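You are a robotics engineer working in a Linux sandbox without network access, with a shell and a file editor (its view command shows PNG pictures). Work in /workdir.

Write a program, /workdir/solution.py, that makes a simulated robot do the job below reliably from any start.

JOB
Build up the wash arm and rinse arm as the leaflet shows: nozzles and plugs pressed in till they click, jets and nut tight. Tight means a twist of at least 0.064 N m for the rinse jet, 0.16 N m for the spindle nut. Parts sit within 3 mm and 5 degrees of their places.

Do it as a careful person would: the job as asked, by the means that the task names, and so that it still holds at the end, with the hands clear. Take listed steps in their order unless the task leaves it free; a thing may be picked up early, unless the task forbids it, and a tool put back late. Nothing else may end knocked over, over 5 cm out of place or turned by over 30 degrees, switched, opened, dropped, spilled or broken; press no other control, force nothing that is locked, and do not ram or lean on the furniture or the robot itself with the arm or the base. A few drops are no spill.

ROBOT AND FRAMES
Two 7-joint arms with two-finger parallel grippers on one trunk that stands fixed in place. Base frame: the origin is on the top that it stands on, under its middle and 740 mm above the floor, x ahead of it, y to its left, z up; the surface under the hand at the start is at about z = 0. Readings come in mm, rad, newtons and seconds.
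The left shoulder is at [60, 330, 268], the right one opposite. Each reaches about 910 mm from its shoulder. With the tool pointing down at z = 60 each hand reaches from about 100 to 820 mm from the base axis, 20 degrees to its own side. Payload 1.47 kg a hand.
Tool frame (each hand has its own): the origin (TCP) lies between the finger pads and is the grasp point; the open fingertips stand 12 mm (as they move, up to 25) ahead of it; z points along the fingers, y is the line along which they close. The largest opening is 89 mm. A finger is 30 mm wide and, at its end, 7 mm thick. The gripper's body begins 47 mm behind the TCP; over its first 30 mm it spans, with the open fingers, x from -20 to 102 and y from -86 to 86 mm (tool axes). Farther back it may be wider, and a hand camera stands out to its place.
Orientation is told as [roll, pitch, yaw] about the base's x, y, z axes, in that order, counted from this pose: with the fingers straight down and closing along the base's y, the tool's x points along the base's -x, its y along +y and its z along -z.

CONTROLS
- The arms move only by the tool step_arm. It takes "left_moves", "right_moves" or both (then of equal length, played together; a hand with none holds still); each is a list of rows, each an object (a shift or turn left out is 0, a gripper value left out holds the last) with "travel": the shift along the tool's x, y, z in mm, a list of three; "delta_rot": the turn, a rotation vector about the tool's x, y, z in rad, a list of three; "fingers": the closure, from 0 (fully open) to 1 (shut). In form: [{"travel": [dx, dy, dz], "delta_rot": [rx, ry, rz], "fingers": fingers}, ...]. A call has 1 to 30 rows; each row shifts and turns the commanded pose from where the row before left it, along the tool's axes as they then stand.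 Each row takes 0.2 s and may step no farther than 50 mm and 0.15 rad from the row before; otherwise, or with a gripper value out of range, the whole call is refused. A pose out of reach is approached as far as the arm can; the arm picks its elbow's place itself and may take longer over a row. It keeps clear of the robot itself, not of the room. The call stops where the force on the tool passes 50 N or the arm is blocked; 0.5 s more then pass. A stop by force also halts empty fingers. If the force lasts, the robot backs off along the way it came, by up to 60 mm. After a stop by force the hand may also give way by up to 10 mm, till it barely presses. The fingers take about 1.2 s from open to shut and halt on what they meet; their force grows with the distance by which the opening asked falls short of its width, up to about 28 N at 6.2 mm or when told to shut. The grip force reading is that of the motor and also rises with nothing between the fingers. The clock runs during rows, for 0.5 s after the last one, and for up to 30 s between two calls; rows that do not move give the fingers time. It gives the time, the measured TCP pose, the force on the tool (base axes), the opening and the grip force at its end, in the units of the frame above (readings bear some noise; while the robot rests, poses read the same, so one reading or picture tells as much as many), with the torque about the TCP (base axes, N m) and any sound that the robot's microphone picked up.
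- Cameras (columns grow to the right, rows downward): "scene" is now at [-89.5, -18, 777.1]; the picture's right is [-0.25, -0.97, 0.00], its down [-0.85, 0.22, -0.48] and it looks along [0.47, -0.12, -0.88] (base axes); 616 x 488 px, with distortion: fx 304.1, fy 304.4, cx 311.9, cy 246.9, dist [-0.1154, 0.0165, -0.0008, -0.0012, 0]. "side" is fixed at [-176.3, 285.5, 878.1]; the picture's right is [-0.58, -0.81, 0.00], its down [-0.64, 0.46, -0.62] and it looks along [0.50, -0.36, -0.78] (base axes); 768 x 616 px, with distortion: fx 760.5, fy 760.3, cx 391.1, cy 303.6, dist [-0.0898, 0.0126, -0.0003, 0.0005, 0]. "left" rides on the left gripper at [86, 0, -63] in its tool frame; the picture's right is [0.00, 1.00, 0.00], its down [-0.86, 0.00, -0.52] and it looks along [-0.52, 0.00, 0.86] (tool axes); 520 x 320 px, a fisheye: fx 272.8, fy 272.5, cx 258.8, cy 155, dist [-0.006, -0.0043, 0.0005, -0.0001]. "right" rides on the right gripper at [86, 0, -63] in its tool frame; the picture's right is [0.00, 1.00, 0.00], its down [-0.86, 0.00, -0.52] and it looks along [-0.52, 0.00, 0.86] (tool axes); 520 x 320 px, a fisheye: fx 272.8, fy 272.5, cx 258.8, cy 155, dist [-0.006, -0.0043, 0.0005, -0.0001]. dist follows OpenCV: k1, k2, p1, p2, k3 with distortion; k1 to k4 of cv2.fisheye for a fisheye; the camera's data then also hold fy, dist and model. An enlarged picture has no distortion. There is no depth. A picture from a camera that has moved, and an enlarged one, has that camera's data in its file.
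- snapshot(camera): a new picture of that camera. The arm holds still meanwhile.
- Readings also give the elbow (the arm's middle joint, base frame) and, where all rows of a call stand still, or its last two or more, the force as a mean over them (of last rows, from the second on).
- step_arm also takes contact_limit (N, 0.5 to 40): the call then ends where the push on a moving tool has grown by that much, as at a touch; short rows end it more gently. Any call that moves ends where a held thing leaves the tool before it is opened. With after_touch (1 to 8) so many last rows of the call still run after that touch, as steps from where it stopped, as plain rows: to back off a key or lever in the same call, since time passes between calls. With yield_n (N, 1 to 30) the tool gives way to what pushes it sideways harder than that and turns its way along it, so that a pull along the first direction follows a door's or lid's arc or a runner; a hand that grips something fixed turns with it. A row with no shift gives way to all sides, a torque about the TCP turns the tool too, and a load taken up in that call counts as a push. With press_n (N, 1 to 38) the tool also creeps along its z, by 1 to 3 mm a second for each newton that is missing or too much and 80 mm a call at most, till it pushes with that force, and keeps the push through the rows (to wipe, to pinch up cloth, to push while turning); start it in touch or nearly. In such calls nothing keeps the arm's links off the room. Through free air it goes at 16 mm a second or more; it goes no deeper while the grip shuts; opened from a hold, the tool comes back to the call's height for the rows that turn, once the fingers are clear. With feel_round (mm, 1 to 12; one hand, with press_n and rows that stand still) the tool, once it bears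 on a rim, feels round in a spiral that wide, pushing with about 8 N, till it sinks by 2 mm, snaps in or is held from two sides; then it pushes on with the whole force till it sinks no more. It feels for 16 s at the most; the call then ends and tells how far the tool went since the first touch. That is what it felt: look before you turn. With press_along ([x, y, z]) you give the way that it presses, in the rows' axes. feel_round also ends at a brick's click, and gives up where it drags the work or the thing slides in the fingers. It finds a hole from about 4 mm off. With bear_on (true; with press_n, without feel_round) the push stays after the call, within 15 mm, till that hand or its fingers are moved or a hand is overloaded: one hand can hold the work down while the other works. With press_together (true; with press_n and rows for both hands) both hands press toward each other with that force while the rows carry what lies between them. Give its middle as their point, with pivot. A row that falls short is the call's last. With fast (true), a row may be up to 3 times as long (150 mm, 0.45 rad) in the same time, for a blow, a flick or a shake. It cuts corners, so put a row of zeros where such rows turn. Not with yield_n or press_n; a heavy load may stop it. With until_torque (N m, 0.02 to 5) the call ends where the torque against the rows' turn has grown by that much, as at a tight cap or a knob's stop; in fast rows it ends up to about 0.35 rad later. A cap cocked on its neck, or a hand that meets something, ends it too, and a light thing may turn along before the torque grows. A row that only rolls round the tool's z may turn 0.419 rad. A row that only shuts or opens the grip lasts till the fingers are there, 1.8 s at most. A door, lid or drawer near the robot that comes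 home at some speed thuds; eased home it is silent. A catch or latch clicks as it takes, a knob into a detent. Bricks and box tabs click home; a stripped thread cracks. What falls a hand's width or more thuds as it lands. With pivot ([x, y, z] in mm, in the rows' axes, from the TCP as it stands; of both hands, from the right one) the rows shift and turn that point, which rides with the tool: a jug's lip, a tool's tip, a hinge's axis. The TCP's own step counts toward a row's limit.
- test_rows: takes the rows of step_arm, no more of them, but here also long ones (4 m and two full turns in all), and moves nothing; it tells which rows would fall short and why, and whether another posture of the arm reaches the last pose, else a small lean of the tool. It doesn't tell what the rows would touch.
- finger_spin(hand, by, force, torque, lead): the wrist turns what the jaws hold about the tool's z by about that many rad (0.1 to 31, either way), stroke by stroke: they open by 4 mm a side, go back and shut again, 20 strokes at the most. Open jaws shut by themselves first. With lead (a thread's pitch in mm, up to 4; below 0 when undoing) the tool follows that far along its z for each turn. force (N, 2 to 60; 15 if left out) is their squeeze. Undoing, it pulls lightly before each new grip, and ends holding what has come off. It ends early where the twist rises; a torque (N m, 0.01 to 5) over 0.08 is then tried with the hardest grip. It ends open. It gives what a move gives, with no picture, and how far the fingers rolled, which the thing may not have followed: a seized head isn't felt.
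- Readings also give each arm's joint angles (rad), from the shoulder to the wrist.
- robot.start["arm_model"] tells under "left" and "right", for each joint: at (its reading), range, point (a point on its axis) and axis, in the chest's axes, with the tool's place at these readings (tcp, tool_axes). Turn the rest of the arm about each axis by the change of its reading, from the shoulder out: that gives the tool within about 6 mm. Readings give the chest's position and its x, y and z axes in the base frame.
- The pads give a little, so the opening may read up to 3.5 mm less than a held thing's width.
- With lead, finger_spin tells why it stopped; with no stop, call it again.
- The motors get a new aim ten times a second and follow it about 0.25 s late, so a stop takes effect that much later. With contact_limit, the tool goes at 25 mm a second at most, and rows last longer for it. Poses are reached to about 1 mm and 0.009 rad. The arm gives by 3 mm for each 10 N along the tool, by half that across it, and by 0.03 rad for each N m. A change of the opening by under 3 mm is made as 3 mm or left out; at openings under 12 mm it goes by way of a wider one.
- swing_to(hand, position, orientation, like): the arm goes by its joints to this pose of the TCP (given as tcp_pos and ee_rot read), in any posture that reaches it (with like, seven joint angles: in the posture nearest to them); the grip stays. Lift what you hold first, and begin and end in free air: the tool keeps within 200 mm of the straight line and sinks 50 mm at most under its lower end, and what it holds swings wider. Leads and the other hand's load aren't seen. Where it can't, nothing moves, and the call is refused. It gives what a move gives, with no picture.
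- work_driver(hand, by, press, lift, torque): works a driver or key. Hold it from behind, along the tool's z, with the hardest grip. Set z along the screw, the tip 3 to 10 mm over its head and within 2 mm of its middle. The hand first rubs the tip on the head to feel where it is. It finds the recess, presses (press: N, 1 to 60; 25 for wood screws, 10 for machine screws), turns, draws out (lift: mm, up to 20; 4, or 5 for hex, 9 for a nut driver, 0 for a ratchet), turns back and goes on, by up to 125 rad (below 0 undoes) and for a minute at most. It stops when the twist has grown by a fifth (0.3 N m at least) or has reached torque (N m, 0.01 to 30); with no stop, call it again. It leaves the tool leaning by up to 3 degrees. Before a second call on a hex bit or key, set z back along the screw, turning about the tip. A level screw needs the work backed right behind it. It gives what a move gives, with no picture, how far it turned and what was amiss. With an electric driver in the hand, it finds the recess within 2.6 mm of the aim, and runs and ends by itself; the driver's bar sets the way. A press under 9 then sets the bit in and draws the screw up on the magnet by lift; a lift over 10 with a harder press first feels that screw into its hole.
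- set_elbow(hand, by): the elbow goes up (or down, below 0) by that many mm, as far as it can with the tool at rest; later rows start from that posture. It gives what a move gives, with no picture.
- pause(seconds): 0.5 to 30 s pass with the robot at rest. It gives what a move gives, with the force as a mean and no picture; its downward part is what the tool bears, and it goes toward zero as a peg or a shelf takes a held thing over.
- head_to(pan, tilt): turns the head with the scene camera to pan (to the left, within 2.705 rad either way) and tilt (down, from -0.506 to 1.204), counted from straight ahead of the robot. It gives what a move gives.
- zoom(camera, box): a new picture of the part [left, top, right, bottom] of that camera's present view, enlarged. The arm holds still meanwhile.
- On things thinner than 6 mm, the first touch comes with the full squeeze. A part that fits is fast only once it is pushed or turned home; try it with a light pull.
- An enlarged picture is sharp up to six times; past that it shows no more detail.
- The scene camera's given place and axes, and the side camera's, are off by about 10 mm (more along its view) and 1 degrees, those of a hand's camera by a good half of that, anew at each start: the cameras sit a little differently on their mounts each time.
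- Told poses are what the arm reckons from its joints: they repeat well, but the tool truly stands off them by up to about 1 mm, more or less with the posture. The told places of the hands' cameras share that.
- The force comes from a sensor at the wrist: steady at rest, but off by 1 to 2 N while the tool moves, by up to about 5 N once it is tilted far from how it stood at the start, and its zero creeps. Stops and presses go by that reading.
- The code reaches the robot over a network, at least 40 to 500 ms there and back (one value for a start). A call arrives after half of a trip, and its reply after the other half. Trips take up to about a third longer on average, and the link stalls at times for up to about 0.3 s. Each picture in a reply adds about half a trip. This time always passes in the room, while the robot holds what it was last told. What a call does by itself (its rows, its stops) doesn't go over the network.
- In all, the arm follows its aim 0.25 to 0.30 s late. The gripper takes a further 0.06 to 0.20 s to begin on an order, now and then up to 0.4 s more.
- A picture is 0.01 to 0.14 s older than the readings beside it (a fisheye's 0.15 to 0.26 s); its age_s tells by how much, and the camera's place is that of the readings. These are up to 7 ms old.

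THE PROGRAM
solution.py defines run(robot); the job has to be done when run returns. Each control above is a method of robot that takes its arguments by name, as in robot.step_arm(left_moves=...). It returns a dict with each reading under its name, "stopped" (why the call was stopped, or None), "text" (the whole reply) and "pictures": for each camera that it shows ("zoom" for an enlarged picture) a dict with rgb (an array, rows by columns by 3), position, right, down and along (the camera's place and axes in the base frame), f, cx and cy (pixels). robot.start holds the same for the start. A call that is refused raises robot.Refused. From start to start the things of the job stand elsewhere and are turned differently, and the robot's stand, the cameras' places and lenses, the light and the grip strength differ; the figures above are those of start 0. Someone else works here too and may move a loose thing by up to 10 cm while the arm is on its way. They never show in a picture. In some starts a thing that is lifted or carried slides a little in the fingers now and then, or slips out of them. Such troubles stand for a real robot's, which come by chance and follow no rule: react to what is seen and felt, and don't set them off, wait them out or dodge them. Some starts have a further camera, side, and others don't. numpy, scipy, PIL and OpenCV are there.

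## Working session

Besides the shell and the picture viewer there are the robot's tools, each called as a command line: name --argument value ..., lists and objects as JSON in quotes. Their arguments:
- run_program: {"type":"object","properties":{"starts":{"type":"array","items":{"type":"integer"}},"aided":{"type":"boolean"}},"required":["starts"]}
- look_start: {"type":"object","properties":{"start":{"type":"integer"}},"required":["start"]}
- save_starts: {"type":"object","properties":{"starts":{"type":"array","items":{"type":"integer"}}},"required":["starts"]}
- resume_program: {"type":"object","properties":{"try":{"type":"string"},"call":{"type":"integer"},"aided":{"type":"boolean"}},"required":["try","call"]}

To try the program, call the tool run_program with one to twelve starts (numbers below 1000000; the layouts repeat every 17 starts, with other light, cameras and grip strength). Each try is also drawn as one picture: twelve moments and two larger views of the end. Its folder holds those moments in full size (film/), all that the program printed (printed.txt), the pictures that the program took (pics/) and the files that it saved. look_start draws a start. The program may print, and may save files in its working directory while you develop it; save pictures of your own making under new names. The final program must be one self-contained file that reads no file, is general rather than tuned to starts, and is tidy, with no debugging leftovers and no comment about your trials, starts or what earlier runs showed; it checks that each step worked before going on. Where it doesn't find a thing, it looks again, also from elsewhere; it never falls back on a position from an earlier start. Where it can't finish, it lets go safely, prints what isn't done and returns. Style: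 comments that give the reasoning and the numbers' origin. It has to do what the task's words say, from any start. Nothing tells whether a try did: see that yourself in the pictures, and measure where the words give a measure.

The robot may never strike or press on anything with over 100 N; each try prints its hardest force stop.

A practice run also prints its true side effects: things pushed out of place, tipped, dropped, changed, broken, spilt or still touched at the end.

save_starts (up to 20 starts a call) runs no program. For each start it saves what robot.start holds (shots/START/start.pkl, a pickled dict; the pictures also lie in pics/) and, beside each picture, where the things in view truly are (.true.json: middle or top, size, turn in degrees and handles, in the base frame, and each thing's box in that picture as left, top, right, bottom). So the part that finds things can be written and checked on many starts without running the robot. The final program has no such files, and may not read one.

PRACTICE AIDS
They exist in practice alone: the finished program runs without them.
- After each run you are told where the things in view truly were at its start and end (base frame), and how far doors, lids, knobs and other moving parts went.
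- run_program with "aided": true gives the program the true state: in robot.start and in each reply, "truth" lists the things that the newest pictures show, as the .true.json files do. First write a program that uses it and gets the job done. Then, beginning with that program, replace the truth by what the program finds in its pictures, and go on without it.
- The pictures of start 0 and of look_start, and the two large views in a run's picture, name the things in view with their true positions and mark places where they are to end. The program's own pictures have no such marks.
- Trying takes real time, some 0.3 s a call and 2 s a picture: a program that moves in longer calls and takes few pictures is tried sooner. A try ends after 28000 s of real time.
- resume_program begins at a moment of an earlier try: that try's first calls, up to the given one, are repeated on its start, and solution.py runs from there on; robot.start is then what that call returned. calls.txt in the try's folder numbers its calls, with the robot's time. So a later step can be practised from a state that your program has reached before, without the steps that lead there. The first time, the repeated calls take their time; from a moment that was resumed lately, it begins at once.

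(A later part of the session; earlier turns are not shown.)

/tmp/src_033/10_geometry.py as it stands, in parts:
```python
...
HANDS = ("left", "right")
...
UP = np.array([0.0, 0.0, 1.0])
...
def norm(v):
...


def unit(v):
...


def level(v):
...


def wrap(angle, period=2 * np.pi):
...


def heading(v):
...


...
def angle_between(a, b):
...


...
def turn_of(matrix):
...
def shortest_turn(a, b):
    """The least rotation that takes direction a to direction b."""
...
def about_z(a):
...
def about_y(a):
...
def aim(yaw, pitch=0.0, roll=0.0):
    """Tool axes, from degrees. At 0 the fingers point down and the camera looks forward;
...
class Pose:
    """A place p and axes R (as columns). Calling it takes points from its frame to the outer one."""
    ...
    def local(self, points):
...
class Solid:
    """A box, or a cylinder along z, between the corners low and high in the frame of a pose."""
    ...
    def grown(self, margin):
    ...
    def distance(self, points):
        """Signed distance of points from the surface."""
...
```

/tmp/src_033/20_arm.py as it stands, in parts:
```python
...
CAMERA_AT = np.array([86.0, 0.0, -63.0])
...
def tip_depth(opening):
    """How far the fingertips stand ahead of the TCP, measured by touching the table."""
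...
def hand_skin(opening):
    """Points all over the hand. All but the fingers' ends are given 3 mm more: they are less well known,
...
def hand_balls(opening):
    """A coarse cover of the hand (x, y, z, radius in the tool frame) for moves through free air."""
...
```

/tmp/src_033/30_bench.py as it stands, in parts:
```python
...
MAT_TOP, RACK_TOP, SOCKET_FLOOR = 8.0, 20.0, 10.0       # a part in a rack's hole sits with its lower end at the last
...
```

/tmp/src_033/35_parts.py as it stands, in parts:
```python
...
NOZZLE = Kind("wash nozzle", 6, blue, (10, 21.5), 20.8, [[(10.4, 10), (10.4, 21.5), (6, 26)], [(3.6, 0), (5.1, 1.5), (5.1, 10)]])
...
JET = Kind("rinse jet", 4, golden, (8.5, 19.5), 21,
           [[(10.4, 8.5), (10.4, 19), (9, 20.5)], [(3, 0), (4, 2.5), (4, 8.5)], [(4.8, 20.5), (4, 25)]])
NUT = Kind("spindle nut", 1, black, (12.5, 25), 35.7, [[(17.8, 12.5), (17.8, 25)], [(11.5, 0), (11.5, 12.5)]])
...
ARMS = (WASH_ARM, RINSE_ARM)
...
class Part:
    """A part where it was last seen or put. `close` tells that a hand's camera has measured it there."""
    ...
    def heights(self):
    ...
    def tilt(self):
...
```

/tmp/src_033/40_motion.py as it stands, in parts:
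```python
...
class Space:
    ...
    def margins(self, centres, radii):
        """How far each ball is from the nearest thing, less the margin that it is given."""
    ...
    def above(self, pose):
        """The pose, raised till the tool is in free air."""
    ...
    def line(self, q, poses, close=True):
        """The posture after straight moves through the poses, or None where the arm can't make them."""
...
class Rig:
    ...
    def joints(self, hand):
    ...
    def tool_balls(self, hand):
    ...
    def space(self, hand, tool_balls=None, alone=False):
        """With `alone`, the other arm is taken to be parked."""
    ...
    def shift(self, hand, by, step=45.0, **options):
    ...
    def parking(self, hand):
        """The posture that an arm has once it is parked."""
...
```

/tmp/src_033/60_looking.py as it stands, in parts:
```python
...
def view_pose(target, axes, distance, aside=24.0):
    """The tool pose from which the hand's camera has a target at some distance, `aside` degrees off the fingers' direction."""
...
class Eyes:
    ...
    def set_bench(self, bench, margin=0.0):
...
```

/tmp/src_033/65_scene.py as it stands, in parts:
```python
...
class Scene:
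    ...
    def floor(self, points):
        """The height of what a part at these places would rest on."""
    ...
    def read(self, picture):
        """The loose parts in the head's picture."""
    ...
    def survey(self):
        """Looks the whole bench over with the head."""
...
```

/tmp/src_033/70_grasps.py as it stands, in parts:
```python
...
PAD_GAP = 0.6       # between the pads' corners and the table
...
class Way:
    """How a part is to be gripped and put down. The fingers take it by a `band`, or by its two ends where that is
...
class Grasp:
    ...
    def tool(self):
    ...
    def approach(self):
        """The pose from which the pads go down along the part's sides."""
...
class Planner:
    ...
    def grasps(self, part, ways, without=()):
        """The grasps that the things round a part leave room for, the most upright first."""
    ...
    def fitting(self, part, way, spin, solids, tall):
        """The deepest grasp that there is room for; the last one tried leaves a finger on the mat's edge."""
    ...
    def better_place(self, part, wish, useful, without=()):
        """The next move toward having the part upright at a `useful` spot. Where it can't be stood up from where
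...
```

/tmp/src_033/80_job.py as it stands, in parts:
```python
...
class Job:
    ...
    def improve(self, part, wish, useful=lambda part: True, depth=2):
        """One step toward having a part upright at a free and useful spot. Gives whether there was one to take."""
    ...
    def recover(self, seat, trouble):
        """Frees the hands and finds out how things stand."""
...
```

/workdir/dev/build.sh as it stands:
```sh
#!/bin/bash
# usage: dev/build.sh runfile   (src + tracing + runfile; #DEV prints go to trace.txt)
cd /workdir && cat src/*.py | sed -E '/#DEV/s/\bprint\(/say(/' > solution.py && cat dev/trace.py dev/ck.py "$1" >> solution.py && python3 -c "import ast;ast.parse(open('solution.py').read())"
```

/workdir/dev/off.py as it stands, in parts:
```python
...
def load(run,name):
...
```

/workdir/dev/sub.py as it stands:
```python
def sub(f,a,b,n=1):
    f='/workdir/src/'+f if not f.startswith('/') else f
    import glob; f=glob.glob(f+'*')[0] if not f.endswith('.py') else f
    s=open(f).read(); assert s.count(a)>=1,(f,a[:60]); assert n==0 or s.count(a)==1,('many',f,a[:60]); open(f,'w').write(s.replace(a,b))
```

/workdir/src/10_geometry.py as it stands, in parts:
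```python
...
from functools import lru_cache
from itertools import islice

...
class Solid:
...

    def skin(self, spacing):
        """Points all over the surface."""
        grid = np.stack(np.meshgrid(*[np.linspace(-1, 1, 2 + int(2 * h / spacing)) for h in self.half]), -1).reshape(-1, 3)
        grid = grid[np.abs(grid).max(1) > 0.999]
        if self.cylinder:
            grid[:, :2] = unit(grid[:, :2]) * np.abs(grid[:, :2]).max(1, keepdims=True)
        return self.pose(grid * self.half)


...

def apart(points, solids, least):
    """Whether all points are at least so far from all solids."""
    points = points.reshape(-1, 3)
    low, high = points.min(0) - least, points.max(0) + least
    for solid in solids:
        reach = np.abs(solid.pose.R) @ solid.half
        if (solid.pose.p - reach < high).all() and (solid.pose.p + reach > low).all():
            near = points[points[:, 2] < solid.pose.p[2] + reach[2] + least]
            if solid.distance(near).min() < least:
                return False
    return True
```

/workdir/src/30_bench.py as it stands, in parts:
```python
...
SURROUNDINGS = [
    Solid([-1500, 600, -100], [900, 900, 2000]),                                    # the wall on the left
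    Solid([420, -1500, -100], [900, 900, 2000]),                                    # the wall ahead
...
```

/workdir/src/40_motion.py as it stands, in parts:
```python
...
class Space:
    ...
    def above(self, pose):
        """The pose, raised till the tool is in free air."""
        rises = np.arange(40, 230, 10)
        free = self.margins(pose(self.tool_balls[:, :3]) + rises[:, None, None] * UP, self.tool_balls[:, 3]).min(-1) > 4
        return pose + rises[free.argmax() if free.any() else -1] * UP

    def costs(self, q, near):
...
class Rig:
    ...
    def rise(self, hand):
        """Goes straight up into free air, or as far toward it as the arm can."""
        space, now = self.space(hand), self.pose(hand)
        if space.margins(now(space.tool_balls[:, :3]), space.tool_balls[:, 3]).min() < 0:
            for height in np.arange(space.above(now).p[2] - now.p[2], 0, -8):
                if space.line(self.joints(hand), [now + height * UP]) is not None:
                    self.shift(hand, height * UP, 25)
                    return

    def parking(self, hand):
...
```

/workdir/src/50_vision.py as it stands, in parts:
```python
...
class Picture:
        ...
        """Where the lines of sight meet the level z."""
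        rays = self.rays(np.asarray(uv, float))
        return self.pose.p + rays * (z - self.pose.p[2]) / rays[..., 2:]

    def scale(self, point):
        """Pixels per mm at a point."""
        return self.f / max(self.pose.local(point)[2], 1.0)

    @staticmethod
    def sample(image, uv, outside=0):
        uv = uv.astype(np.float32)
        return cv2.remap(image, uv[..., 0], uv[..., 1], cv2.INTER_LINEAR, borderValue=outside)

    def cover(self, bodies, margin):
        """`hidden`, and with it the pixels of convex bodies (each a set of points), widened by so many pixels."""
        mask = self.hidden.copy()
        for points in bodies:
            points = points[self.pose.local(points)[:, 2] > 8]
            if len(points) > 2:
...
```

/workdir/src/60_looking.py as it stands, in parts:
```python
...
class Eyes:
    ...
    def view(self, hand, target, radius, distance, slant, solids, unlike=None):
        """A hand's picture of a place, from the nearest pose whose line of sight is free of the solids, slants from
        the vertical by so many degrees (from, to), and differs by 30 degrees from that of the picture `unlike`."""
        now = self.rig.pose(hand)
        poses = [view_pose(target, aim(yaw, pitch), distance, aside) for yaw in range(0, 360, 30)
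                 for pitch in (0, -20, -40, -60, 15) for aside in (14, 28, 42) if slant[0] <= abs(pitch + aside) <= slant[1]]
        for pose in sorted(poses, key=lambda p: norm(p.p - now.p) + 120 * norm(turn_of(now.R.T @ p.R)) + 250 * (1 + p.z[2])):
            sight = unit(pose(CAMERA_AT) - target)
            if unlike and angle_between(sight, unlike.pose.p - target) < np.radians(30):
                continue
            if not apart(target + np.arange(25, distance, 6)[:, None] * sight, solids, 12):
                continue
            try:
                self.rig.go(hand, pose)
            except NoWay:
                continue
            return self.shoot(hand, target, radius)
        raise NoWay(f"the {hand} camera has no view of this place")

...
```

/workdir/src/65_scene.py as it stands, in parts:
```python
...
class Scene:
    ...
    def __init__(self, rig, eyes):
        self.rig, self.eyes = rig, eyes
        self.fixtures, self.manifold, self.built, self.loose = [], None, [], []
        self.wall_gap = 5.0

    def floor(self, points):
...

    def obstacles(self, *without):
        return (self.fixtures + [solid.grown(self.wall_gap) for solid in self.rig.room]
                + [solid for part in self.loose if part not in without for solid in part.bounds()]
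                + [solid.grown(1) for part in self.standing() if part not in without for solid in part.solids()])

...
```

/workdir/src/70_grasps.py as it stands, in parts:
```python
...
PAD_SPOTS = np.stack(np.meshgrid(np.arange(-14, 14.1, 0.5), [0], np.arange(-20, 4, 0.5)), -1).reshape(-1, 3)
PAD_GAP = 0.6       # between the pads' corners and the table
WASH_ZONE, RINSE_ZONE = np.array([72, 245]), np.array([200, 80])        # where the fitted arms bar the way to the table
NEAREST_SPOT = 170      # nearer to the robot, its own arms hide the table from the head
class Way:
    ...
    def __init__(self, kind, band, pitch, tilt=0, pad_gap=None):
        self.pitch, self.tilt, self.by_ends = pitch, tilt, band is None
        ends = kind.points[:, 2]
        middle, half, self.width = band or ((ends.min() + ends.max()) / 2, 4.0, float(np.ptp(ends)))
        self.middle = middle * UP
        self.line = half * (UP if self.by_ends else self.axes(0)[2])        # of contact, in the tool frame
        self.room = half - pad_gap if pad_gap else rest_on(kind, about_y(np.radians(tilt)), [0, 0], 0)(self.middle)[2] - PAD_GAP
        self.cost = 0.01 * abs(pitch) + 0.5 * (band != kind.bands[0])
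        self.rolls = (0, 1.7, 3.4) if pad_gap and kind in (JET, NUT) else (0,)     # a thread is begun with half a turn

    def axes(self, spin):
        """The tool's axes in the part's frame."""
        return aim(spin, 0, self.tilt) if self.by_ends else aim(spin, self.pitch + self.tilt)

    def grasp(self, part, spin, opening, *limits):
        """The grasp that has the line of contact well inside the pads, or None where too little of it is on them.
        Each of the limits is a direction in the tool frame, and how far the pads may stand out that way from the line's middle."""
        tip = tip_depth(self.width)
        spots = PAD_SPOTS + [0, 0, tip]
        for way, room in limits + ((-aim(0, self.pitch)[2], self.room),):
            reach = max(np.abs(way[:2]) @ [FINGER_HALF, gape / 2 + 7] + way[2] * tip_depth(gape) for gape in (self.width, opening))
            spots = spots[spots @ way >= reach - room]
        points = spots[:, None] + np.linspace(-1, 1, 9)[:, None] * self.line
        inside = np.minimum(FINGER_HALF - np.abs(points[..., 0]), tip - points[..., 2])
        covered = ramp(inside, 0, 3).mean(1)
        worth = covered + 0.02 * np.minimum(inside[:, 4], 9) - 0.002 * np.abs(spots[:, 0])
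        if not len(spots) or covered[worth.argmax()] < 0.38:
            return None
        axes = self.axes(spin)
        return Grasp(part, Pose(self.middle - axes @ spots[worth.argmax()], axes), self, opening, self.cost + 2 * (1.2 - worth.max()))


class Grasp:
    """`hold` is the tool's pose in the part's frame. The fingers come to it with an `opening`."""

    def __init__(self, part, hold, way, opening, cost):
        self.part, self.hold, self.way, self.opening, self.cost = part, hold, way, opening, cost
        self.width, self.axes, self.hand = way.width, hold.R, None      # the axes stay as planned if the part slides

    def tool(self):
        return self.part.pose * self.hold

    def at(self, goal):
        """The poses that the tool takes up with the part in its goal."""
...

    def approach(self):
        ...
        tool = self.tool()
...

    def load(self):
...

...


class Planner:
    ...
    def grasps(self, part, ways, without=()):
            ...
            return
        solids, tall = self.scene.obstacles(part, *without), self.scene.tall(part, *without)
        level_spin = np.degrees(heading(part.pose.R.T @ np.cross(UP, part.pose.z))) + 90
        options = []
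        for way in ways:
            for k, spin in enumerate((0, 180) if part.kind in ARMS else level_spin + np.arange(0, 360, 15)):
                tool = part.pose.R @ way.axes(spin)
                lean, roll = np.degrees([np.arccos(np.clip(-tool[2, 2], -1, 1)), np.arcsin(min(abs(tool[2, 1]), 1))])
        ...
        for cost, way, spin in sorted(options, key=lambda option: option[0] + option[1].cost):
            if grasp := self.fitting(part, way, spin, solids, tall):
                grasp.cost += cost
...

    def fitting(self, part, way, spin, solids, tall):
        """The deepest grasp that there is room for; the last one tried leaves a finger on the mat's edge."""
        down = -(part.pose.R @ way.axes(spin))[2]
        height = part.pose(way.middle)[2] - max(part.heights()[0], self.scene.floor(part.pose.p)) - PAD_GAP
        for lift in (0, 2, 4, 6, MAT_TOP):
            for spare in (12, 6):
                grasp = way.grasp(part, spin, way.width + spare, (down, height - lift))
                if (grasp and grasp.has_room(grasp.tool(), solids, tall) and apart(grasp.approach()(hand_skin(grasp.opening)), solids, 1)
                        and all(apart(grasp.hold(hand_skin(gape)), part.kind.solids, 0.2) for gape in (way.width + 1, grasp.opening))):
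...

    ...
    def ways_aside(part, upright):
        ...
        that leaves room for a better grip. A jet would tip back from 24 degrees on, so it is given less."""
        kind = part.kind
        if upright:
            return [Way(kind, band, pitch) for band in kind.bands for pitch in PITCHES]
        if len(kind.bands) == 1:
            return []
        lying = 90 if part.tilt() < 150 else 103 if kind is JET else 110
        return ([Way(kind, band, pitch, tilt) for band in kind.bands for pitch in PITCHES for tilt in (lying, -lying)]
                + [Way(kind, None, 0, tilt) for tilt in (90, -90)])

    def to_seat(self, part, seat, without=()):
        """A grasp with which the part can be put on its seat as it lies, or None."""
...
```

View /tmp/v.png

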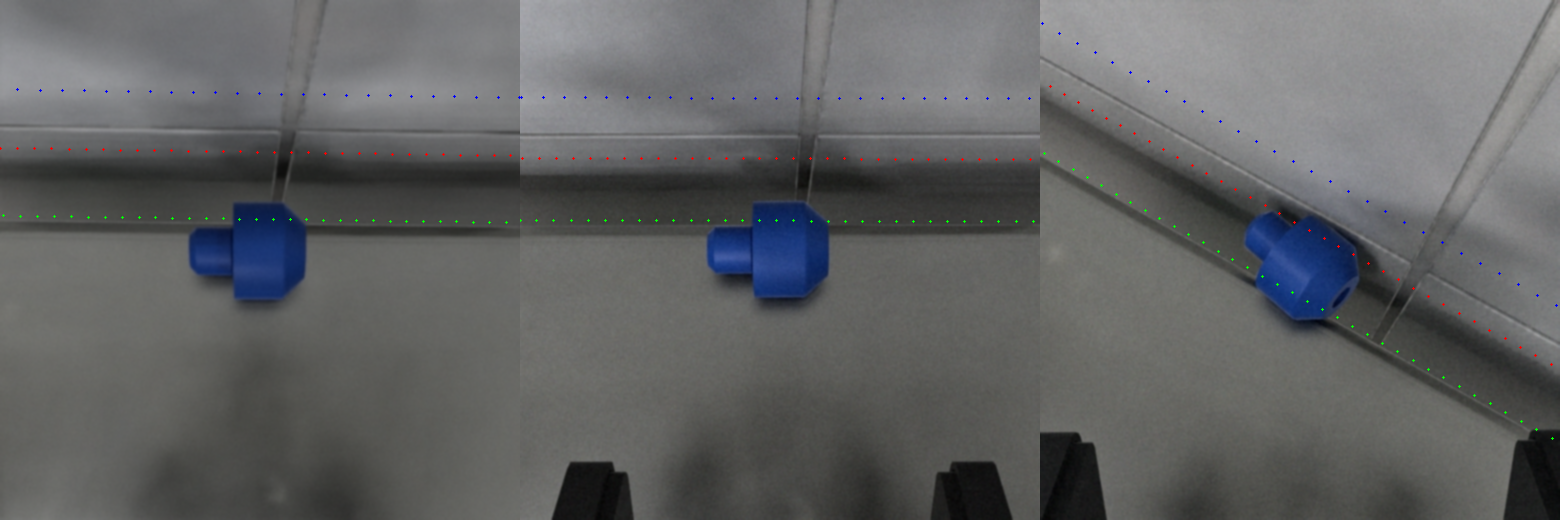

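```bash
cd /workdir && cat > /tmp/e6.py <<'EOF'
exec(open('/workdir/dev/sub.py').read())
sub('10', '''    def skin(self, spacing):
''', '''    def outward(self, point):
        """The direction from the surface to a point."""
        return unit(self.distance(point + np.eye(3)) - self.distance(point - np.eye(3)))

    def skin(self, spacing):
''')
sub('10', '''def apart(points, solids, least):
''', '''def nearest(solids, point):
    return min(solids, key=lambda solid: solid.distance(point))


def apart(points, solids, least):
''')
sub('30', 'Solid([-1500, 600, -100], [900, 900, 2000]),  ', 'Solid([-1500, 601.5, -100], [900, 900, 2000]),')
sub('40', '''        """The pose, raised till the tool is in free air."""
        rises = np.arange(40, 230, 10)
        free = self.margins(pose(self.tool_balls[:, :3]) + rises[:, None, None] * UP, self.tool_balls[:, 3]).min(-1) > 4
        return pose + rises[free.argmax() if free.any() else -1] * UP
''', '''        """The pose, raised till the tool is in free air. Beside a wall it has to draw away from that as well."""
        rises, away = np.arange(40, 230, 10)[:, None] * UP, level(nearest(self.room, pose.p).outward(pose.p))
        for shifts in (rises + aside * away for aside in (0, 20, 40)):
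            free = self.margins(pose(self.tool_balls[:, :3]) + shifts[:, None], self.tool_balls[:, 3]).min(-1) > 4
            if free.any():
                return pose + shifts[free.argmax()]
        return pose + rises[-1]
''')
sub('40', '''        """Goes straight up into free air, or as far toward it as the arm can."""''', '''        """Goes up into free air, or as far toward it as the arm can."""''')
sub('40', '''            for height in np.arange(space.above(now).p[2] - now.p[2], 0, -8):
                if space.line(self.joints(hand), [now + height * UP]) is not None:
                    self.shift(hand, height * UP, 25)
                    return
''', '''            way = space.above(now).p - now.p
            for share in np.arange(1, 0, -8 / norm(way)):
                if space.line(self.joints(hand), [now + share * way]) is not None:
                    self.shift(hand, share * way, 25)
                    return
''')
sub('60', '''        poses = [view_pose(target, aim(yaw, pitch), distance, aside) for yaw in range(0, 360, 30)
                 for pitch in (0, -20, -40, -60, 15) for aside in (14, 28, 42) if slant[0] <= abs(pitch + aside) <= slant[1]]
        for pose in sorted(poses, key=lambda p: norm(p.p - now.p) + 120 * norm(turn_of(now.R.T @ p.R)) + 250 * (1 + p.z[2])):
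''', '''        poses = [view_pose(target, aim(yaw, pitch), distance, aside) for yaw in range(0, 360, 30)
                 for pitch in (0, -20, -40, -60, 15) for aside in (14, 28, 42) if slant[0] <= abs(pitch + aside) <= slant[1]]
        poses.sort(key=lambda p: norm(p.p - now.p) + 120 * norm(turn_of(now.R.T @ p.R)) + 250 * (1 + p.z[2]))
        for pose in poses + [pose + 70 * unit(pose(CAMERA_AT) - target) for pose in poses]:      # farther off, if it has to be
''')
sub('65', '''        self.wall_gap = 5.0
''', '')
sub('65', '''    def obstacles(self, *without):
        return (self.fixtures + [solid.grown(self.wall_gap) for solid in self.rig.room]
''', '''    def wall_by(self, part):
        """The wall or other fixed thing that a part lies close to, if any."""
        wall = nearest(self.rig.room, part.pose.p)
        return wall if wall.distance(part.pose.p) < 45 else None

    def obstacles(self, *without, wall_gap=5.0):
        return (self.fixtures + [solid.grown(wall_gap) for solid in self.rig.room]
''')
sub('70', '''PAD_GAP = 0.6       # between the pads' corners and the table
''', '''PAD_GAP = 0.6       # between the pads' corners and the table, or a wall that a part lies against
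''')
sub('70', '''        self.rolls = (0, 1.7, 3.4) if pad_gap and kind in (JET, NUT) else (0,)     # a thread is begun with half a turn

    def axes(self, spin):
        """The tool's axes in the part's frame."""
        return aim(spin, 0, self.tilt) if self.by_ends else aim(spin, self.pitch + self.tilt)
''', '''        self.rolls = (0, 1.7, 3.4) if pad_gap and kind in (JET, NUT) else (0,)     # a thread is begun with half a turn
        self.least = 0.38       # the share of the line that has to be on the pads

    def axes(self, spin):
        """The tool's axes in the part's frame."""
        return aim(spin, 0, self.tilt) if self.by_ends else aim(spin, self.pitch + self.tilt)
''')
sub('70', 'covered[worth.argmax()] < 0.38', 'covered[worth.argmax()] < self.least')
sub('70', '''class Grasp:
''', '''class WallWay(Way):
    """For a part that has rolled against a wall. The pads close along the wall, on the part's ends, and set it straight
    as they shut. With the hand leaning away from the wall, they reach only about half way over the ends."""

    def __init__(self, part, wall, tilt):
        axis, away = part.pose.z, wall.outward(part.pose.p)
        self.skew = part.pose.R.T @ about_z(wrap(heading(away) + np.pi / 2 - heading(axis), np.pi).clip(-0.45, 0.45)) @ part.pose.R
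        super().__init__(part.kind, None, 0, tilt)
        along = part.kind.points @ self.skew[:, 2]
        self.width, self.least = round(2 * float(np.abs(along - self.middle @ self.skew[:, 2]).max()), 1), 0.2

    def axes(self, spin):
        return self.skew @ super().axes(spin)


class Grasp:
''')
sub('70', '''        solids, tall = self.scene.obstacles(part, *without), self.scene.tall(part, *without)
        level_spin =''', '''        wall = self.scene.wall_by(part)
        solids, tall = self.scene.obstacles(part, *without, wall_gap=0.2 if wall else 5.0), self.scene.tall(part, *without)
        level_spin =''')
sub('70', '''            for k, spin in enumerate((0, 180) if part.kind in ARMS else level_spin + np.arange(0, 360, 15)):
''', '''            step = 2.5 if isinstance(way, WallWay) else 15
            for k, spin in enumerate((0, 180) if part.kind in ARMS else level_spin + np.arange(0, 360, step)):
''')
sub('70', '''self.fitting(part, way, spin, solids, tall):''', '''self.fitting(part, way, spin, solids, tall, wall):''')
sub('70', '''    def fitting(self, part, way, spin, solids, tall):
        """The deepest grasp that there is room for; the last one tried leaves a finger on the mat's edge."""
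        down = -(part.pose.R @ way.axes(spin))[2]
        height = part.pose(way.middle)[2] - max(part.heights()[0], self.scene.floor(part.pose.p)) - PAD_GAP
        for lift in (0, 2, 4, 6, MAT_TOP):
            for spare in (12, 6):
                grasp = way.grasp(part, spin, way.width + spare, (down, height - lift))
''', '''    def fitting(self, part, way, spin, solids, tall, wall):
        """The deepest grasp that there is room for; the last one tried leaves a finger on the mat's edge."""
        axes, middle = part.pose.R @ way.axes(spin), part.pose(way.middle)
        height = middle[2] - max(part.heights()[0], self.scene.floor(part.pose.p)) - PAD_GAP
        beside = [(-wall.outward(middle) @ axes, wall.distance(middle) - gap) for gap in (4, PAD_GAP)] if wall else [(UP, np.inf)]
        for lift in (0, 2, 4, 6, MAT_TOP):
            for spare, limit in product((12, 6), beside):
                grasp = way.grasp(part, spin, way.width + spare, (-axes[2], height - lift), limit)
''')
sub('10', 'from itertools import islice', 'from itertools import islice, product')
sub('70', '''    @staticmethod
    def ways_aside(part, upright):
''', '''    def ways_aside(self, part, upright):
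''')
sub('70', '''        kind = part.kind
        if upright:
''', '''        kind, wall = part.kind, self.scene.wall_by(part)
        if upright:
''')
sub('70', '''                + [Way(kind, None, 0, tilt) for tilt in (90, -90)])
''', '''                + [Way(kind, None, 0, tilt) for tilt in (90, -90)]
                + [WallWay(part, wall, tilt) for tilt in (90, -90) if wall and abs(part.tilt() - 90) < 15])
''')
EOF
python3 /tmp/e6.py
cat > dev/wall.py <<'EOF'
say=lambda *a:None
exec(open('/workdir/dev/off.py').read())
job=load('033_start53','t1082'); job.planner.whim=0; job.planner.failed=[]; S=job.scene; S.eyes.set_bench(S.eyes.bench)
for h in HANDS: job.rig.state[h+'_joint angles']=job.rig.parking(h)
rest=[p for p in S.loose if p.kind is not NOZZLE]
for x,y,z,a in eval(sys.argv[1]):
    p=Part(NOZZLE,Pose(S.eyes.bench([x,y,z]),about_z(np.radians(a))@about_y(np.pi/2)),close=True); S.loose=rest+[p]; t=time.time()
    plan=job.planner.better_place(p,np.array([300,150,40.]),lambda p:True)
    if plan:
        g=plan[0]; sk=g.tool()(hand_skin(g.opening)); hov=job.rig.space(g.hand,hand_balls(g.opening),True).above(g.approach()).p-g.tool().p
        print((x,y,z,a),g.hand,type(g.way).__name__,g.way.pitch,g.way.tilt,g.width,g.opening,'lean %.0f'%np.degrees(angle_between(g.tool().z,-UP)),'spot',g.hold.local(g.way.middle)-[0,0,tip_depth(g.width)],'wall %.1f low %.1f'%(min(s.distance(sk).min() for s in job.rig.room),sk[:,2].min()),hov,round(time.time()-t,1))
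    else: print((x,y,z,a),'NONE',len(list(job.planner.grasps(p,job.planner.ways_aside(p,False)))),round(time.time()-t,1))
EOF
OMP_NUM_THREADS=1 python3 dev/wall.py "[(-43,574,10.4,0),(-43,582,10.4,180),(-60,590,8,-14),(-60,591,8,0),(-60,590.5,8,175),(-60,560,10.4,20),(-60,570,10.4,90),(-60,575,10.4,-90),(-60,575,10.4,45),(100,591,8,0),(-200,591,8,0)]"
```

```text
(-43, 574, 10.4, 0) left WallWay 0 -90 26.0 38.0 lean 30 spot [ 8.  0. -7.] wall 4.4 low 1.4 [  0. -20.  62.] 4.5
(-43, 582, 10.4, 180) left WallWay 0 90 26.0 38.0 lean 28 spot [ 0.5  0.  -3.5] wall 4.4 low 1.2 [  0. -20.  62.] 3.4
(-60, 590, 8, -14) left WallWay 0 90 28.1 40.1 lean 65 spot [-7.5 -0.  -0.5] wall 1.6 low 1.3 [  0. -20.  62.] 5.4
(-60, 591, 8, 0) left WallWay 0 -90 26.0 38.0 lean 25 spot [-4.  0.  1.] wall 1.2 low 1.5 [  0. -20.  62.] 2.4
(-60, 590.5, 8, 175) left WallWay 0 -90 26.9 38.9 lean 60 spot [-6.5 -0.   0.5] wall 1.5 low 1.2 [  0. -20.  62.] 2.2
(-60, 560, 10.4, 20) left Way 0 -90 26.0 38.0 lean 30 spot [ 8. -0. -7.] wall 11.8 low 1.4 [  0. -20.  62.] 7.2
(-60, 570, 10.4, 90) left Way 30 90 20.8 32.8 lean 30 spot [ 7.   0.  -6.5] wall 9.3 low 1.0 [  0. -20.  62.] 6.2
(-60, 575, 10.4, -90) left Way -56 0 20.8 32.8 lean 34 spot [ 1.5  0.  -2.5] wall 11.5 low 1.0 [  0. -20.  62.] 0.4
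(-60, 575, 10.4, 45) left Way 0 90 26.0 32.0 lean 60 spot [-5.   0.  -1.5] wall 4.3 low 1.1 [  0. -20.  62.] 5.2
(100, 591, 8, 0) left WallWay 0 -90 26.0 38.0 lean 25 spot [-4.  0.  1.] wall 1.2 low 1.5 [  0. -20.  62.] 1.9
(-200, 591, 8, 0) NONE 4 6.3
```

```bash
cd /workdir && ls runs/030_start2/ck_* | head -30 | tr '\n' ' '; cat > /tmp/body.py <<'EOF'
scene.eyes.set_bench(scene.eyes.bench); job.planner.failed=[]; job.planner.whim=0
scene.survey()
if not any(p.pose.p[1]>480 for p in scene.loose): scene.loose.append(Part(NOZZLE, Pose([260,540,10.4])))
for i in range(6):
    far=[p for p in scene.loose if p.kind is NOZZLE and p.pose.p[1]>480]
    if not far: break
    try: print(far[0], job.improve(far[0], np.array([300,200,20.])))
    except Trouble as e: print('TROUBLE', e); job.recover(None, e)
scene.survey()
print(scene.loose)
EOF
dev/resume.sh 033_start53 161 /tmp/body.py
```

```text
runs/030_start2/ck_117.pkl runs/030_start2/ck_161.pkl runs/030_start2/ck_296.pkl runs/030_start2/ck_327.pkl runs/030_start2/ck_407.pkl runs/030_start2/ck_534.pkl runs/030_start2/ck_699.pkl runs/030_start2/ck_73.pkl runs/030_start2/ck_828.pkl runs/030_start2/ck_949.pkl runs/030_start2/ck_t1047.pkl runs/030_start2/ck_t1161.pkl runs/030_start2/ck_t1278.pkl runs/030_start2/ck_t1394.pkl runs/030_start2/ck_t1511.pkl runs/030_start2/ck_t1628.pkl runs/030_start2/ck_t1745.pkl runs/030_start2/ck_t1862.pkl runs/030_start2/ck_t245.pkl runs/030_start2/ck_t628.pkl 
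```

resume_program --try "runs/033_start53" --call 161

```text
start 53: the program ran to its end; ended at 318 s after 52 calls; force stops 0; side effects: none; picture: runs/034_start53/film.png
truly, at the start (base frame, mm): arm manifold middle [320.0, -50.0, 77.0], turned -90.0 degrees; seal ring middle [278.0, 71.0, 12.0], turned -80.0 degrees; thrust washer middle [355.0, 75.0, 12.0], turned 90.0 degrees; wash arm middle [445.0, 50.0, 29.0], turned -90.0 degrees; bearing bush middle [265.0, -175.0, 24.0], turned 90.0 degrees; spacer sleeve middle [207.0, 82.0, 16.0], turned -113.0 degrees; rinse arm middle [190.0, -130.0, 25.0], turned -90.0 degrees; top washer middle [396.0, -314.0, 12.0], turned -26.0 degrees; wash nozzle middle [155.0, 121.0, 19.0], turned 90.0 degrees; wash nozzle middle [272.0, 288.0, 19.0], turned 75.0 degrees; wash nozzle middle [191.0, 173.0, 19.0], turned -10.0 degrees; wash nozzle middle [118.0, 175.0, 10.0], turned -138.0 degrees; wash nozzle middle [310.0, 301.0, 11.0], turned -4.0 degrees; wash nozzle middle [210.0, 322.0, 11.0], turned -18.0 degrees; end plug middle [372.0, 318.0, 13.0], turned 57.0 degrees; end plug middle [214.0, 270.0, 21.0], turned 55.0 degrees
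truly, at the end (base frame, mm): arm manifold middle [320.0, -50.0, 77.0], turned -90.0 degrees; seal ring middle [320.0, -50.0, 43.0], turned -52.0 degrees; thrust washer middle [320.0, -50.0, 52.0], turned 91.0 degrees; wash arm middle [445.0, 50.0, 29.0], turned -90.0 degrees; bearing bush middle [265.0, -175.0, 24.0], turned 90.0 degrees; spacer sleeve middle [207.0, 82.0, 16.0], turned -113.0 degrees; rinse arm middle [190.0, -130.0, 25.0], turned -90.0 degrees; top washer middle [396.0, -314.0, 12.0], turned -26.0 degrees; wash nozzle middle [154.0, 124.0, 18.0], turned 102.0 degrees; wash nozzle middle [327.0, 405.0, 11.0], turned 150.0 degrees; wash nozzle middle [195.0, 172.0, 19.0], turned -10.0 degrees; wash nozzle middle [118.0, 175.0, 10.0], turned -138.0 degrees; wash nozzle middle [310.0, 301.0, 11.0], turned -4.0 degrees; wash nozzle middle [210.0, 322.0, 11.0], turned -18.0 degrees; end plug middle [372.0, 318.0, 13.0], turned 57.0 degrees; end plug middle [214.0, 270.0, 21.0], turned 55.0 degrees
nozzle[276.7 523.8  10.4] t90 a1 s0.80? True
nozzle[330.1 400.1  10.4] t90 a-120 s0.93? True
[wash[443.8  49.5  31.5] t1 a90 s0.94?, rinse[ 189.8 -129.7   22.9] t1 a90 s0.89?, top[ 396.8 -314.9   12. ] t0 a0 s0.90?, spacer[206.4  81.9  16. ] t0 a0 s0.90?, nozzle[307.2 300.   10.4] t90 a174 s0.89?, nozzle[119.2 171.8  10.4] t90 a-48 s0.89?, bush[ 264.6 -174.4   34.5] t0 a-0 s0.88?, jet[ 365.3 -435.6   11. ] t180 a-180 s0.87?, nozzle[326.  401.1  10.4] t90 a-120 s0.87?, jet[ 384.4 -376.4   19. ] t180 a180 s0.83?, nut[ 422.  -205.    14.3] t180 a152 s0.81?, jet[ 213.6 -401.8   11. ] t180 a-180 s0.78?, plug[377.5 320.7   8.2] t180 a-180 s0.78?, jet[ 304.3 -227.6   19. ] t180 a-180 s0.77?, nozzle[207.8 321.6  10.4] t90 a160 s0.77?, plug[217.5 272.2  16.3] t180 a180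 s0.76?, nozzle[195.8 174.2  18.4] t90 a81 s0.75?, nozzle[154.1 124.6  10.4] t90 a-177 s0.73?]
```

```bash
cd /workdir && cut -c1-210 runs/034_start53/trace.txt | tail -n 14; dev/resume.sh 030_start2 161 /tmp/body.py
```

```text
[163]    swing off left [ 0.44  0.19  0.56  1.92 -0.7   1.57  2.43] -> [ 0.49 -0.03  0.03  1.84 -0.35  1.56  2.44] got [ 0.18 -0.03  0.34  1.84 -0.34  1.56  2.43]
[170]   refit manifold[319.9 -49.9   0. ] t0 a0 s0.81 by [0.06 0.12 0.  ] [-0.03 -0.02 -0.1 ] 0.82 pic -1
[170] survey manifold[319.9 -49.9   0. ] t0 a0 s0.81 [wash[443.8  49.5  31.4] t1 a90 s0.94?, rinse[ 190.1 -129.9   22.1] t1 a90 s0.89?, spacer[206.4  81.9  16. ] t0 a0 s0.90?, top[ 396.8 -314.9   12. ] t0 a0 s0
[177] inspect [276.71 523.82  10.4 ] [nozzle[276.8 526.3  10.3] t90 a0 s0.93]
[177] take left nozzle[276.8 526.3  10.3] t90 a0 s0.93 lean 25.0 (0, -90, 26.1) spot [ 5.  0. 19.] 38.1 2.1
[186]   refit nozzle[276.8 526.3  10.3] t90 a0 s0.93 by [0.01 0.89 0.  ] [-0.    0.02 -0.13] 0.99 pic 8
[188]   touched True True -1.22 [ 0.12  0.03 -1.22]
[190]   grip 26.0 26.1 27.9 [-0.38 -0.02  2.16]
[192] put down at [330.1  400.06  10.38]
[199]   in hand [-0.12 -0.12 -0.04] [-0.02 -0.11 -0.  ] 1.0 w 26.0 pic 9
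[200]   lower 59.8 -> 8 False [-0.69 -0.05  7.82] [ 0.09 -0.09  0.01]
[202]   lower 8.0 -> -6 True [ 0.61 -0.05 -0.98] [-0.01  0.21  0.41]
[213]   refit manifold[319.9 -49.9   0. ] t0 a0 s0.81 by [0.02 0.03 0.  ] [-0.03 -0.02 -0.1 ] 0.83 pic -1
[213] survey manifold[319.9 -49.8   0. ] t0 a0 s0.81 [wash[443.8  49.5  31.5] t1 a90 s0.94?, rinse[ 189.8 -129.7   22.9] t1 a90 s0.89?, top[ 396.8 -314.9   12. ] t0 a0 s0.90?, spacer[206.4  81.9  16. ] t0 a0 s0
```

resume_program --try "runs/030_start2" --call 161

```text
start 2: the program ran to its end; ended at 271 s after 21 calls; force stops 0; side effects: none; picture: runs/035_start2/film.png
truly, at the start (base frame, mm): arm manifold middle [320.0, -50.0, 77.0], turned -90.0 degrees; seal ring middle [278.0, 71.0, 12.0], turned -80.0 degrees; thrust washer middle [355.0, 75.0, 12.0], turned 90.0 degrees; wash arm middle [445.0, 50.0, 29.0], turned -90.0 degrees; bearing bush middle [265.0, -175.0, 24.0], turned 90.0 degrees; spacer sleeve middle [207.0, 82.0, 16.0], turned -113.0 degrees; rinse arm middle [190.0, -130.0, 25.0], turned -90.0 degrees; top washer middle [396.0, -314.0, 12.0], turned -26.0 degrees; wash nozzle middle [155.0, 121.0, 19.0], turned 90.0 degrees; wash nozzle middle [272.0, 288.0, 19.0], turned 75.0 degrees; wash nozzle middle [191.0, 173.0, 19.0], turned -10.0 degrees; wash nozzle middle [118.0, 175.0, 10.0], turned -138.0 degrees; wash nozzle middle [310.0, 301.0, 11.0], turned -4.0 degrees; wash nozzle middle [210.0, 322.0, 11.0], turned -18.0 degrees; end plug middle [372.0, 318.0, 13.0], turned 57.0 degrees; end plug middle [214.0, 270.0, 21.0], turned 55.0 degrees
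truly, at the end (base frame, mm): arm manifold middle [320.0, -50.0, 77.0], turned -90.0 degrees; seal ring middle [320.0, -49.0, 43.0], turned -49.0 degrees; thrust washer middle [320.0, -49.0, 52.0], turned -59.0 degrees; wash arm middle [445.0, 50.0, 29.0], turned -90.0 degrees; bearing bush middle [265.0, -175.0, 24.0], turned 90.0 degrees; spacer sleeve middle [207.0, 82.0, 16.0], turned -113.0 degrees; rinse arm middle [190.0, -130.0, 25.0], turned -90.0 degrees; top washer middle [396.0, -314.0, 12.0], turned -26.0 degrees; wash nozzle middle [154.0, 124.0, 18.0], turned 102.0 degrees; wash nozzle middle [258.0, 541.0, 8.0], turned -109.0 degrees; wash nozzle middle [195.0, 172.0, 19.0], turned -10.0 degrees; wash nozzle middle [118.0, 175.0, 10.0], turned -138.0 degrees; wash nozzle middle [310.0, 301.0, 11.0], turned -4.0 degrees; wash nozzle middle [210.0, 322.0, 11.0], turned -18.0 degrees; end plug middle [372.0, 318.0, 13.0], turned 57.0 degrees; end plug middle [214.0, 270.0, 21.0], turned 55.0 degrees
nozzle[260.  540.   10.4] t0 a0 s1.00? True
nozzle[261.1 539.8   9.1] t83 a-12 s0.91 False
nozzle[261.1 539.8   9.1] t83 a-12 s0.91 False
nozzle[261.1 539.8   9.1] t83 a-12 s0.91 False
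nozzle[261.1 539.8   9.1] t83 a-12 s0.91 False
nozzle[261.1 539.8   9.1] t83 a-12 s0.91 False
[wash[442.5  49.7  33.1] t1 a90 s0.93?, rinse[ 189.6 -130.6   22.2] t1 a90 s0.91?, nozzle[306.5 301.   10.4] t90 a175 s0.94?, nozzle[118.  171.4  10.4] t90 a-48 s0.92?, spacer[205.6  81.5  16. ] t0 a0 s0.91?, top[ 396.7 -314.6   12. ] t0 a0 s0.89?, bush[ 264.2 -175.    34.5] t0 a-0 s0.88?, jet[ 365.2 -435.1   11. ] t180 a-180 s0.88?, jet[ 384.3 -376.    19. ] t180 a-180 s0.84?, nut[ 421.8 -205.    14.3] t180 a153 s0.82?, jet[ 304.  -227.9   19. ] t180 a-180 s0.82?, nozzle[153.  124.2  10.4] t90 a-179 s0.81?, plug[371.8 318.5  17.7] t0 a-0 s0.77?, plug[216.5 272.6  16.3] t180 a180 s0.77?, jet[ 213.6 -401.7   11. ] t180 a-180 s0.77?, nozzle[206.6 322.3  10.4] t90 a161 s0.76?, nozzle[194.8 174.1  18.4] t90 a81 s0.69?, nozzle[261.1 539.8   9.1] t83 a-12 s0.00?]
```

```bash
cd /workdir && cat > /tmp/e7.py <<'EOF'
exec(open('/workdir/dev/sub.py').read())
sub('70', '''        axis, away = part.pose.z, wall.outward(part.pose.p)
        self.skew = part.pose.R.T @ about_z(wrap(heading(away) + np.pi / 2 - heading(axis), np.pi).clip(-0.45, 0.45)) @ part.pose.R
        super().__init__(part.kind, None, 0, tilt)
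        along = part.kind.points @ self.skew[:, 2]
        self.width, self.least = round(2 * float(np.abs(along - self.middle @ self.skew[:, 2]).max()), 1), 0.2
''', '''        along = unit(np.cross(UP, wall.outward(part.pose.p))) @ part.pose.R
        self.skew = shortest_turn(UP, along * np.copysign(1, along[2]))
        super().__init__(part.kind, None, 0, tilt)
        self.width, self.least = round(2 * float(np.abs((part.kind.points - self.middle) @ along).max()), 1), 0.2
''')
sub('70', '''                + [WallWay(part, wall, tilt) for tilt in (90, -90) if wall and abs(part.tilt() - 90) < 15])
''', '''                + [WallWay(part, wall, tilt) for tilt in (90, -90) if along_wall])
''')
sub('70', '''        lying = 90 if''', '''        along_wall = wall and abs(part.pose.z @ unit(np.cross(UP, wall.outward(part.pose.p)))) > np.cos(np.radians(28))
        lying = 90 if''')
sub('/workdir/dev/wall.py', "for x,y,z,a in eval", "for x,y,z,a,ti in eval")
sub('/workdir/dev/wall.py', "about_y(np.pi/2)", "about_y(np.radians(ti))")
EOF
python3 /tmp/e7.py
OMP_NUM_THREADS=1 python3 dev/wall.py "[(-59,589.7,9.1,-12,83),(-59,590.2,8.2,-19,83),(-59,590.5,8,-12,80),(-60,591,8,0,90),(-60,591.8,7.5,0,90),(-60,591,7.5,170,85),(-43,574,10.4,0,90)]"
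```

```text
(-59, 589.7, 9.1, -12) left WallWay 0 -90 28.1 40.1 lean 29 spot [-2.5 -0.   1. ] wall 1.2 low 1.8 [  0. -20.  62.] 2.8
(-59, 590.2, 8.2, -19) left WallWay 0 90 28.5 40.5 lean 64 spot [-7.  0.  0.] wall 1.5 low 1.1 [  0. -20.  62.] 6.2
(-59, 590.5, 8, -12) left WallWay 0 90 28.3 40.3 lean 64 spot [-7.5  0.   0.5] wall 1.8 low 1.4 [  0. -20.  62.] 6.1
(-60, 591, 8, 0) left WallWay 0 -90 26.0 38.0 lean 25 spot [-4. -0.  1.] wall 1.2 low 1.5 [  0. -20.  62.] 2.3
(-60, 591.8, 7.5, 0) left WallWay 0 90 26.0 38.0 lean 65 spot [-7.5 -0.   0.5] wall 1.2 low 1.2 [  0. -20.  62.] 6.2
(-60, 591, 7.5, 170) NONE 0 6.1
(-43, 574, 10.4, 0) left WallWay 0 -90 26.0 38.0 lean 30 spot [ 8. -0. -7.] wall 4.4 low 1.4 [  0. -20.  62.] 4.4
```

```bash
cd /workdir && sed -i 's/\.max()), 1), 0\.2$/.max()), 1), 0.13/' src/70_grasps.py && grep -n "0.13" src/70_grasps.py && OMP_NUM_THREADS=1 python3 dev/wall.py "[(-60,591,7.5,170,85),(-59,590.2,8.2,-19,83)]"; dev/resume.sh 030_start2 161 /tmp/body.py
```

```text
59:        self.width, self.least = round(2 * float(np.abs((part.kind.points - self.middle) @ along).max()), 1), 0.13
(-60, 591, 7.5, 170) NONE 0 6.3
(-59, 590.2, 8.2, -19) left WallWay 0 90 28.5 40.5 lean 64 spot [-7.  0.  0.] wall 1.5 low 1.1 [  0. -20.  62.] 6.6
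```

resume_program --try "runs/030_start2" --call 161

```text
start 2: the program ran to its end; ended at 258 s after 23 calls; force stops 0; side effects: none; picture: runs/036_start2/film.png
truly, at the start (base frame, mm): arm manifold middle [320.0, -50.0, 77.0], turned -90.0 degrees; seal ring middle [278.0, 71.0, 12.0], turned -80.0 degrees; thrust washer middle [355.0, 75.0, 12.0], turned 90.0 degrees; wash arm middle [445.0, 50.0, 29.0], turned -90.0 degrees; bearing bush middle [265.0, -175.0, 24.0], turned 90.0 degrees; spacer sleeve middle [207.0, 82.0, 16.0], turned -113.0 degrees; rinse arm middle [190.0, -130.0, 25.0], turned -90.0 degrees; top washer middle [396.0, -314.0, 12.0], turned -26.0 degrees; wash nozzle middle [155.0, 121.0, 19.0], turned 90.0 degrees; wash nozzle middle [272.0, 288.0, 19.0], turned 75.0 degrees; wash nozzle middle [191.0, 173.0, 19.0], turned -10.0 degrees; wash nozzle middle [118.0, 175.0, 10.0], turned -138.0 degrees; wash nozzle middle [310.0, 301.0, 11.0], turned -4.0 degrees; wash nozzle middle [210.0, 322.0, 11.0], turned -18.0 degrees; end plug middle [372.0, 318.0, 13.0], turned 57.0 degrees; end plug middle [214.0, 270.0, 21.0], turned 55.0 degrees
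truly, at the end (base frame, mm): arm manifold middle [320.0, -50.0, 77.0], turned -90.0 degrees; seal ring middle [320.0, -49.0, 43.0], turned -49.0 degrees; thrust washer middle [320.0, -49.0, 52.0], turned -59.0 degrees; wash arm middle [445.0, 50.0, 29.0], turned -90.0 degrees; bearing bush middle [265.0, -175.0, 24.0], turned 90.0 degrees; spacer sleeve middle [207.0, 82.0, 16.0], turned -113.0 degrees; rinse arm middle [190.0, -130.0, 25.0], turned -90.0 degrees; top washer middle [396.0, -314.0, 12.0], turned -26.0 degrees; wash nozzle middle [154.0, 124.0, 18.0], turned 102.0 degrees; wash nozzle middle [258.0, 541.0, 8.0], turned -109.0 degrees; wash nozzle middle [195.0, 172.0, 19.0], turned -10.0 degrees; wash nozzle middle [118.0, 175.0, 10.0], turned -138.0 degrees; wash nozzle middle [310.0, 301.0, 11.0], turned -4.0 degrees; wash nozzle middle [210.0, 322.0, 11.0], turned -18.0 degrees; end plug middle [372.0, 318.0, 13.0], turned 57.0 degrees; end plug middle [214.0, 270.0, 21.0], turned 55.0 degrees
nozzle[260.  540.   10.4] t0 a0 s1.00? True
FAIL AttributeError("'Hands' object has no attribute 'zero'")
```

```bash
cd /workdir && sed -i '1a hands.zero=dict.fromkeys(HANDS); hands.level_at=0.0' /tmp/body.py && dev/resume.sh 030_start2 161 /tmp/body.py
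```

```text
(no output)
```

resume_program --try "runs/030_start2" --call 161

```text
start 2: the program ran to its end; ended at 305 s after 56 calls; force stops 0; side effects: none; picture: runs/037_start2/film.png
truly, at the start (base frame, mm): arm manifold middle [320.0, -50.0, 77.0], turned -90.0 degrees; seal ring middle [278.0, 71.0, 12.0], turned -80.0 degrees; thrust washer middle [355.0, 75.0, 12.0], turned 90.0 degrees; wash arm middle [445.0, 50.0, 29.0], turned -90.0 degrees; bearing bush middle [265.0, -175.0, 24.0], turned 90.0 degrees; spacer sleeve middle [207.0, 82.0, 16.0], turned -113.0 degrees; rinse arm middle [190.0, -130.0, 25.0], turned -90.0 degrees; top washer middle [396.0, -314.0, 12.0], turned -26.0 degrees; wash nozzle middle [155.0, 121.0, 19.0], turned 90.0 degrees; wash nozzle middle [272.0, 288.0, 19.0], turned 75.0 degrees; wash nozzle middle [191.0, 173.0, 19.0], turned -10.0 degrees; wash nozzle middle [118.0, 175.0, 10.0], turned -138.0 degrees; wash nozzle middle [310.0, 301.0, 11.0], turned -4.0 degrees; wash nozzle middle [210.0, 322.0, 11.0], turned -18.0 degrees; end plug middle [372.0, 318.0, 13.0], turned 57.0 degrees; end plug middle [214.0, 270.0, 21.0], turned 55.0 degrees
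truly, at the end (base frame, mm): arm manifold middle [320.0, -50.0, 77.0], turned -90.0 degrees; seal ring middle [320.0, -49.0, 43.0], turned -49.0 degrees; thrust washer middle [320.0, -49.0, 52.0], turned -59.0 degrees; wash arm middle [445.0, 50.0, 29.0], turned -90.0 degrees; bearing bush middle [265.0, -175.0, 24.0], turned 90.0 degrees; spacer sleeve middle [207.0, 82.0, 16.0], turned -113.0 degrees; rinse arm middle [190.0, -130.0, 25.0], turned -90.0 degrees; top washer middle [396.0, -314.0, 12.0], turned -26.0 degrees; wash nozzle middle [154.0, 124.0, 18.0], turned 102.0 degrees; wash nozzle middle [244.0, 416.0, 11.0], turned 120.0 degrees; wash nozzle middle [195.0, 172.0, 19.0], turned -10.0 degrees; wash nozzle middle [118.0, 175.0, 10.0], turned -138.0 degrees; wash nozzle middle [310.0, 301.0, 11.0], turned -4.0 degrees; wash nozzle middle [210.0, 322.0, 11.0], turned -18.0 degrees; end plug middle [372.0, 318.0, 13.0], turned 57.0 degrees; end plug middle [214.0, 270.0, 21.0], turned 55.0 degrees
nozzle[260.  540.   10.4] t0 a0 s1.00? True
nozzle[255.  400.1  11.4] t78 a23 s0.92? True
[wash[442.5  49.8  33.1] t1 a90 s0.93?, rinse[ 189.5 -130.6   22.3] t1 a90 s0.90?, nozzle[306.5 301.   10.4] t90 a175 s0.94?, nozzle[118.  171.4  10.4] t90 a-48 s0.94?, nozzle[245.4 416.7  10.4] t90 a30 s0.92?, spacer[205.6  81.5  16. ] t0 a0 s0.91?, bush[ 264.1 -175.    34.5] t0 a-0 s0.89?, top[ 396.6 -314.6   12. ] t0 a0 s0.88?, jet[ 365.1 -435.1   11. ] t180 a-180 s0.86?, nozzle[153.  124.2  10.4] t90 a-178 s0.83?, jet[ 384.3 -376.    19. ] t180 a-180 s0.83?, jet[ 303.9 -228.    19. ] t180 a180 s0.82?, jet[ 213.4 -401.8   11. ] t180 a-180 s0.80?, nut[ 421.8 -205.    14.3] t180 a153 s0.80?, plug[377.3 322.    8.3] t180 a-180 s0.77?, plug[216.5 272.6  16.3] t180 a180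 s0.77?, nozzle[206.6 322.3  10.4] t90 a161 s0.76?, nozzle[194.7 174.1  18.4] t90 a81 s0.70?]
```

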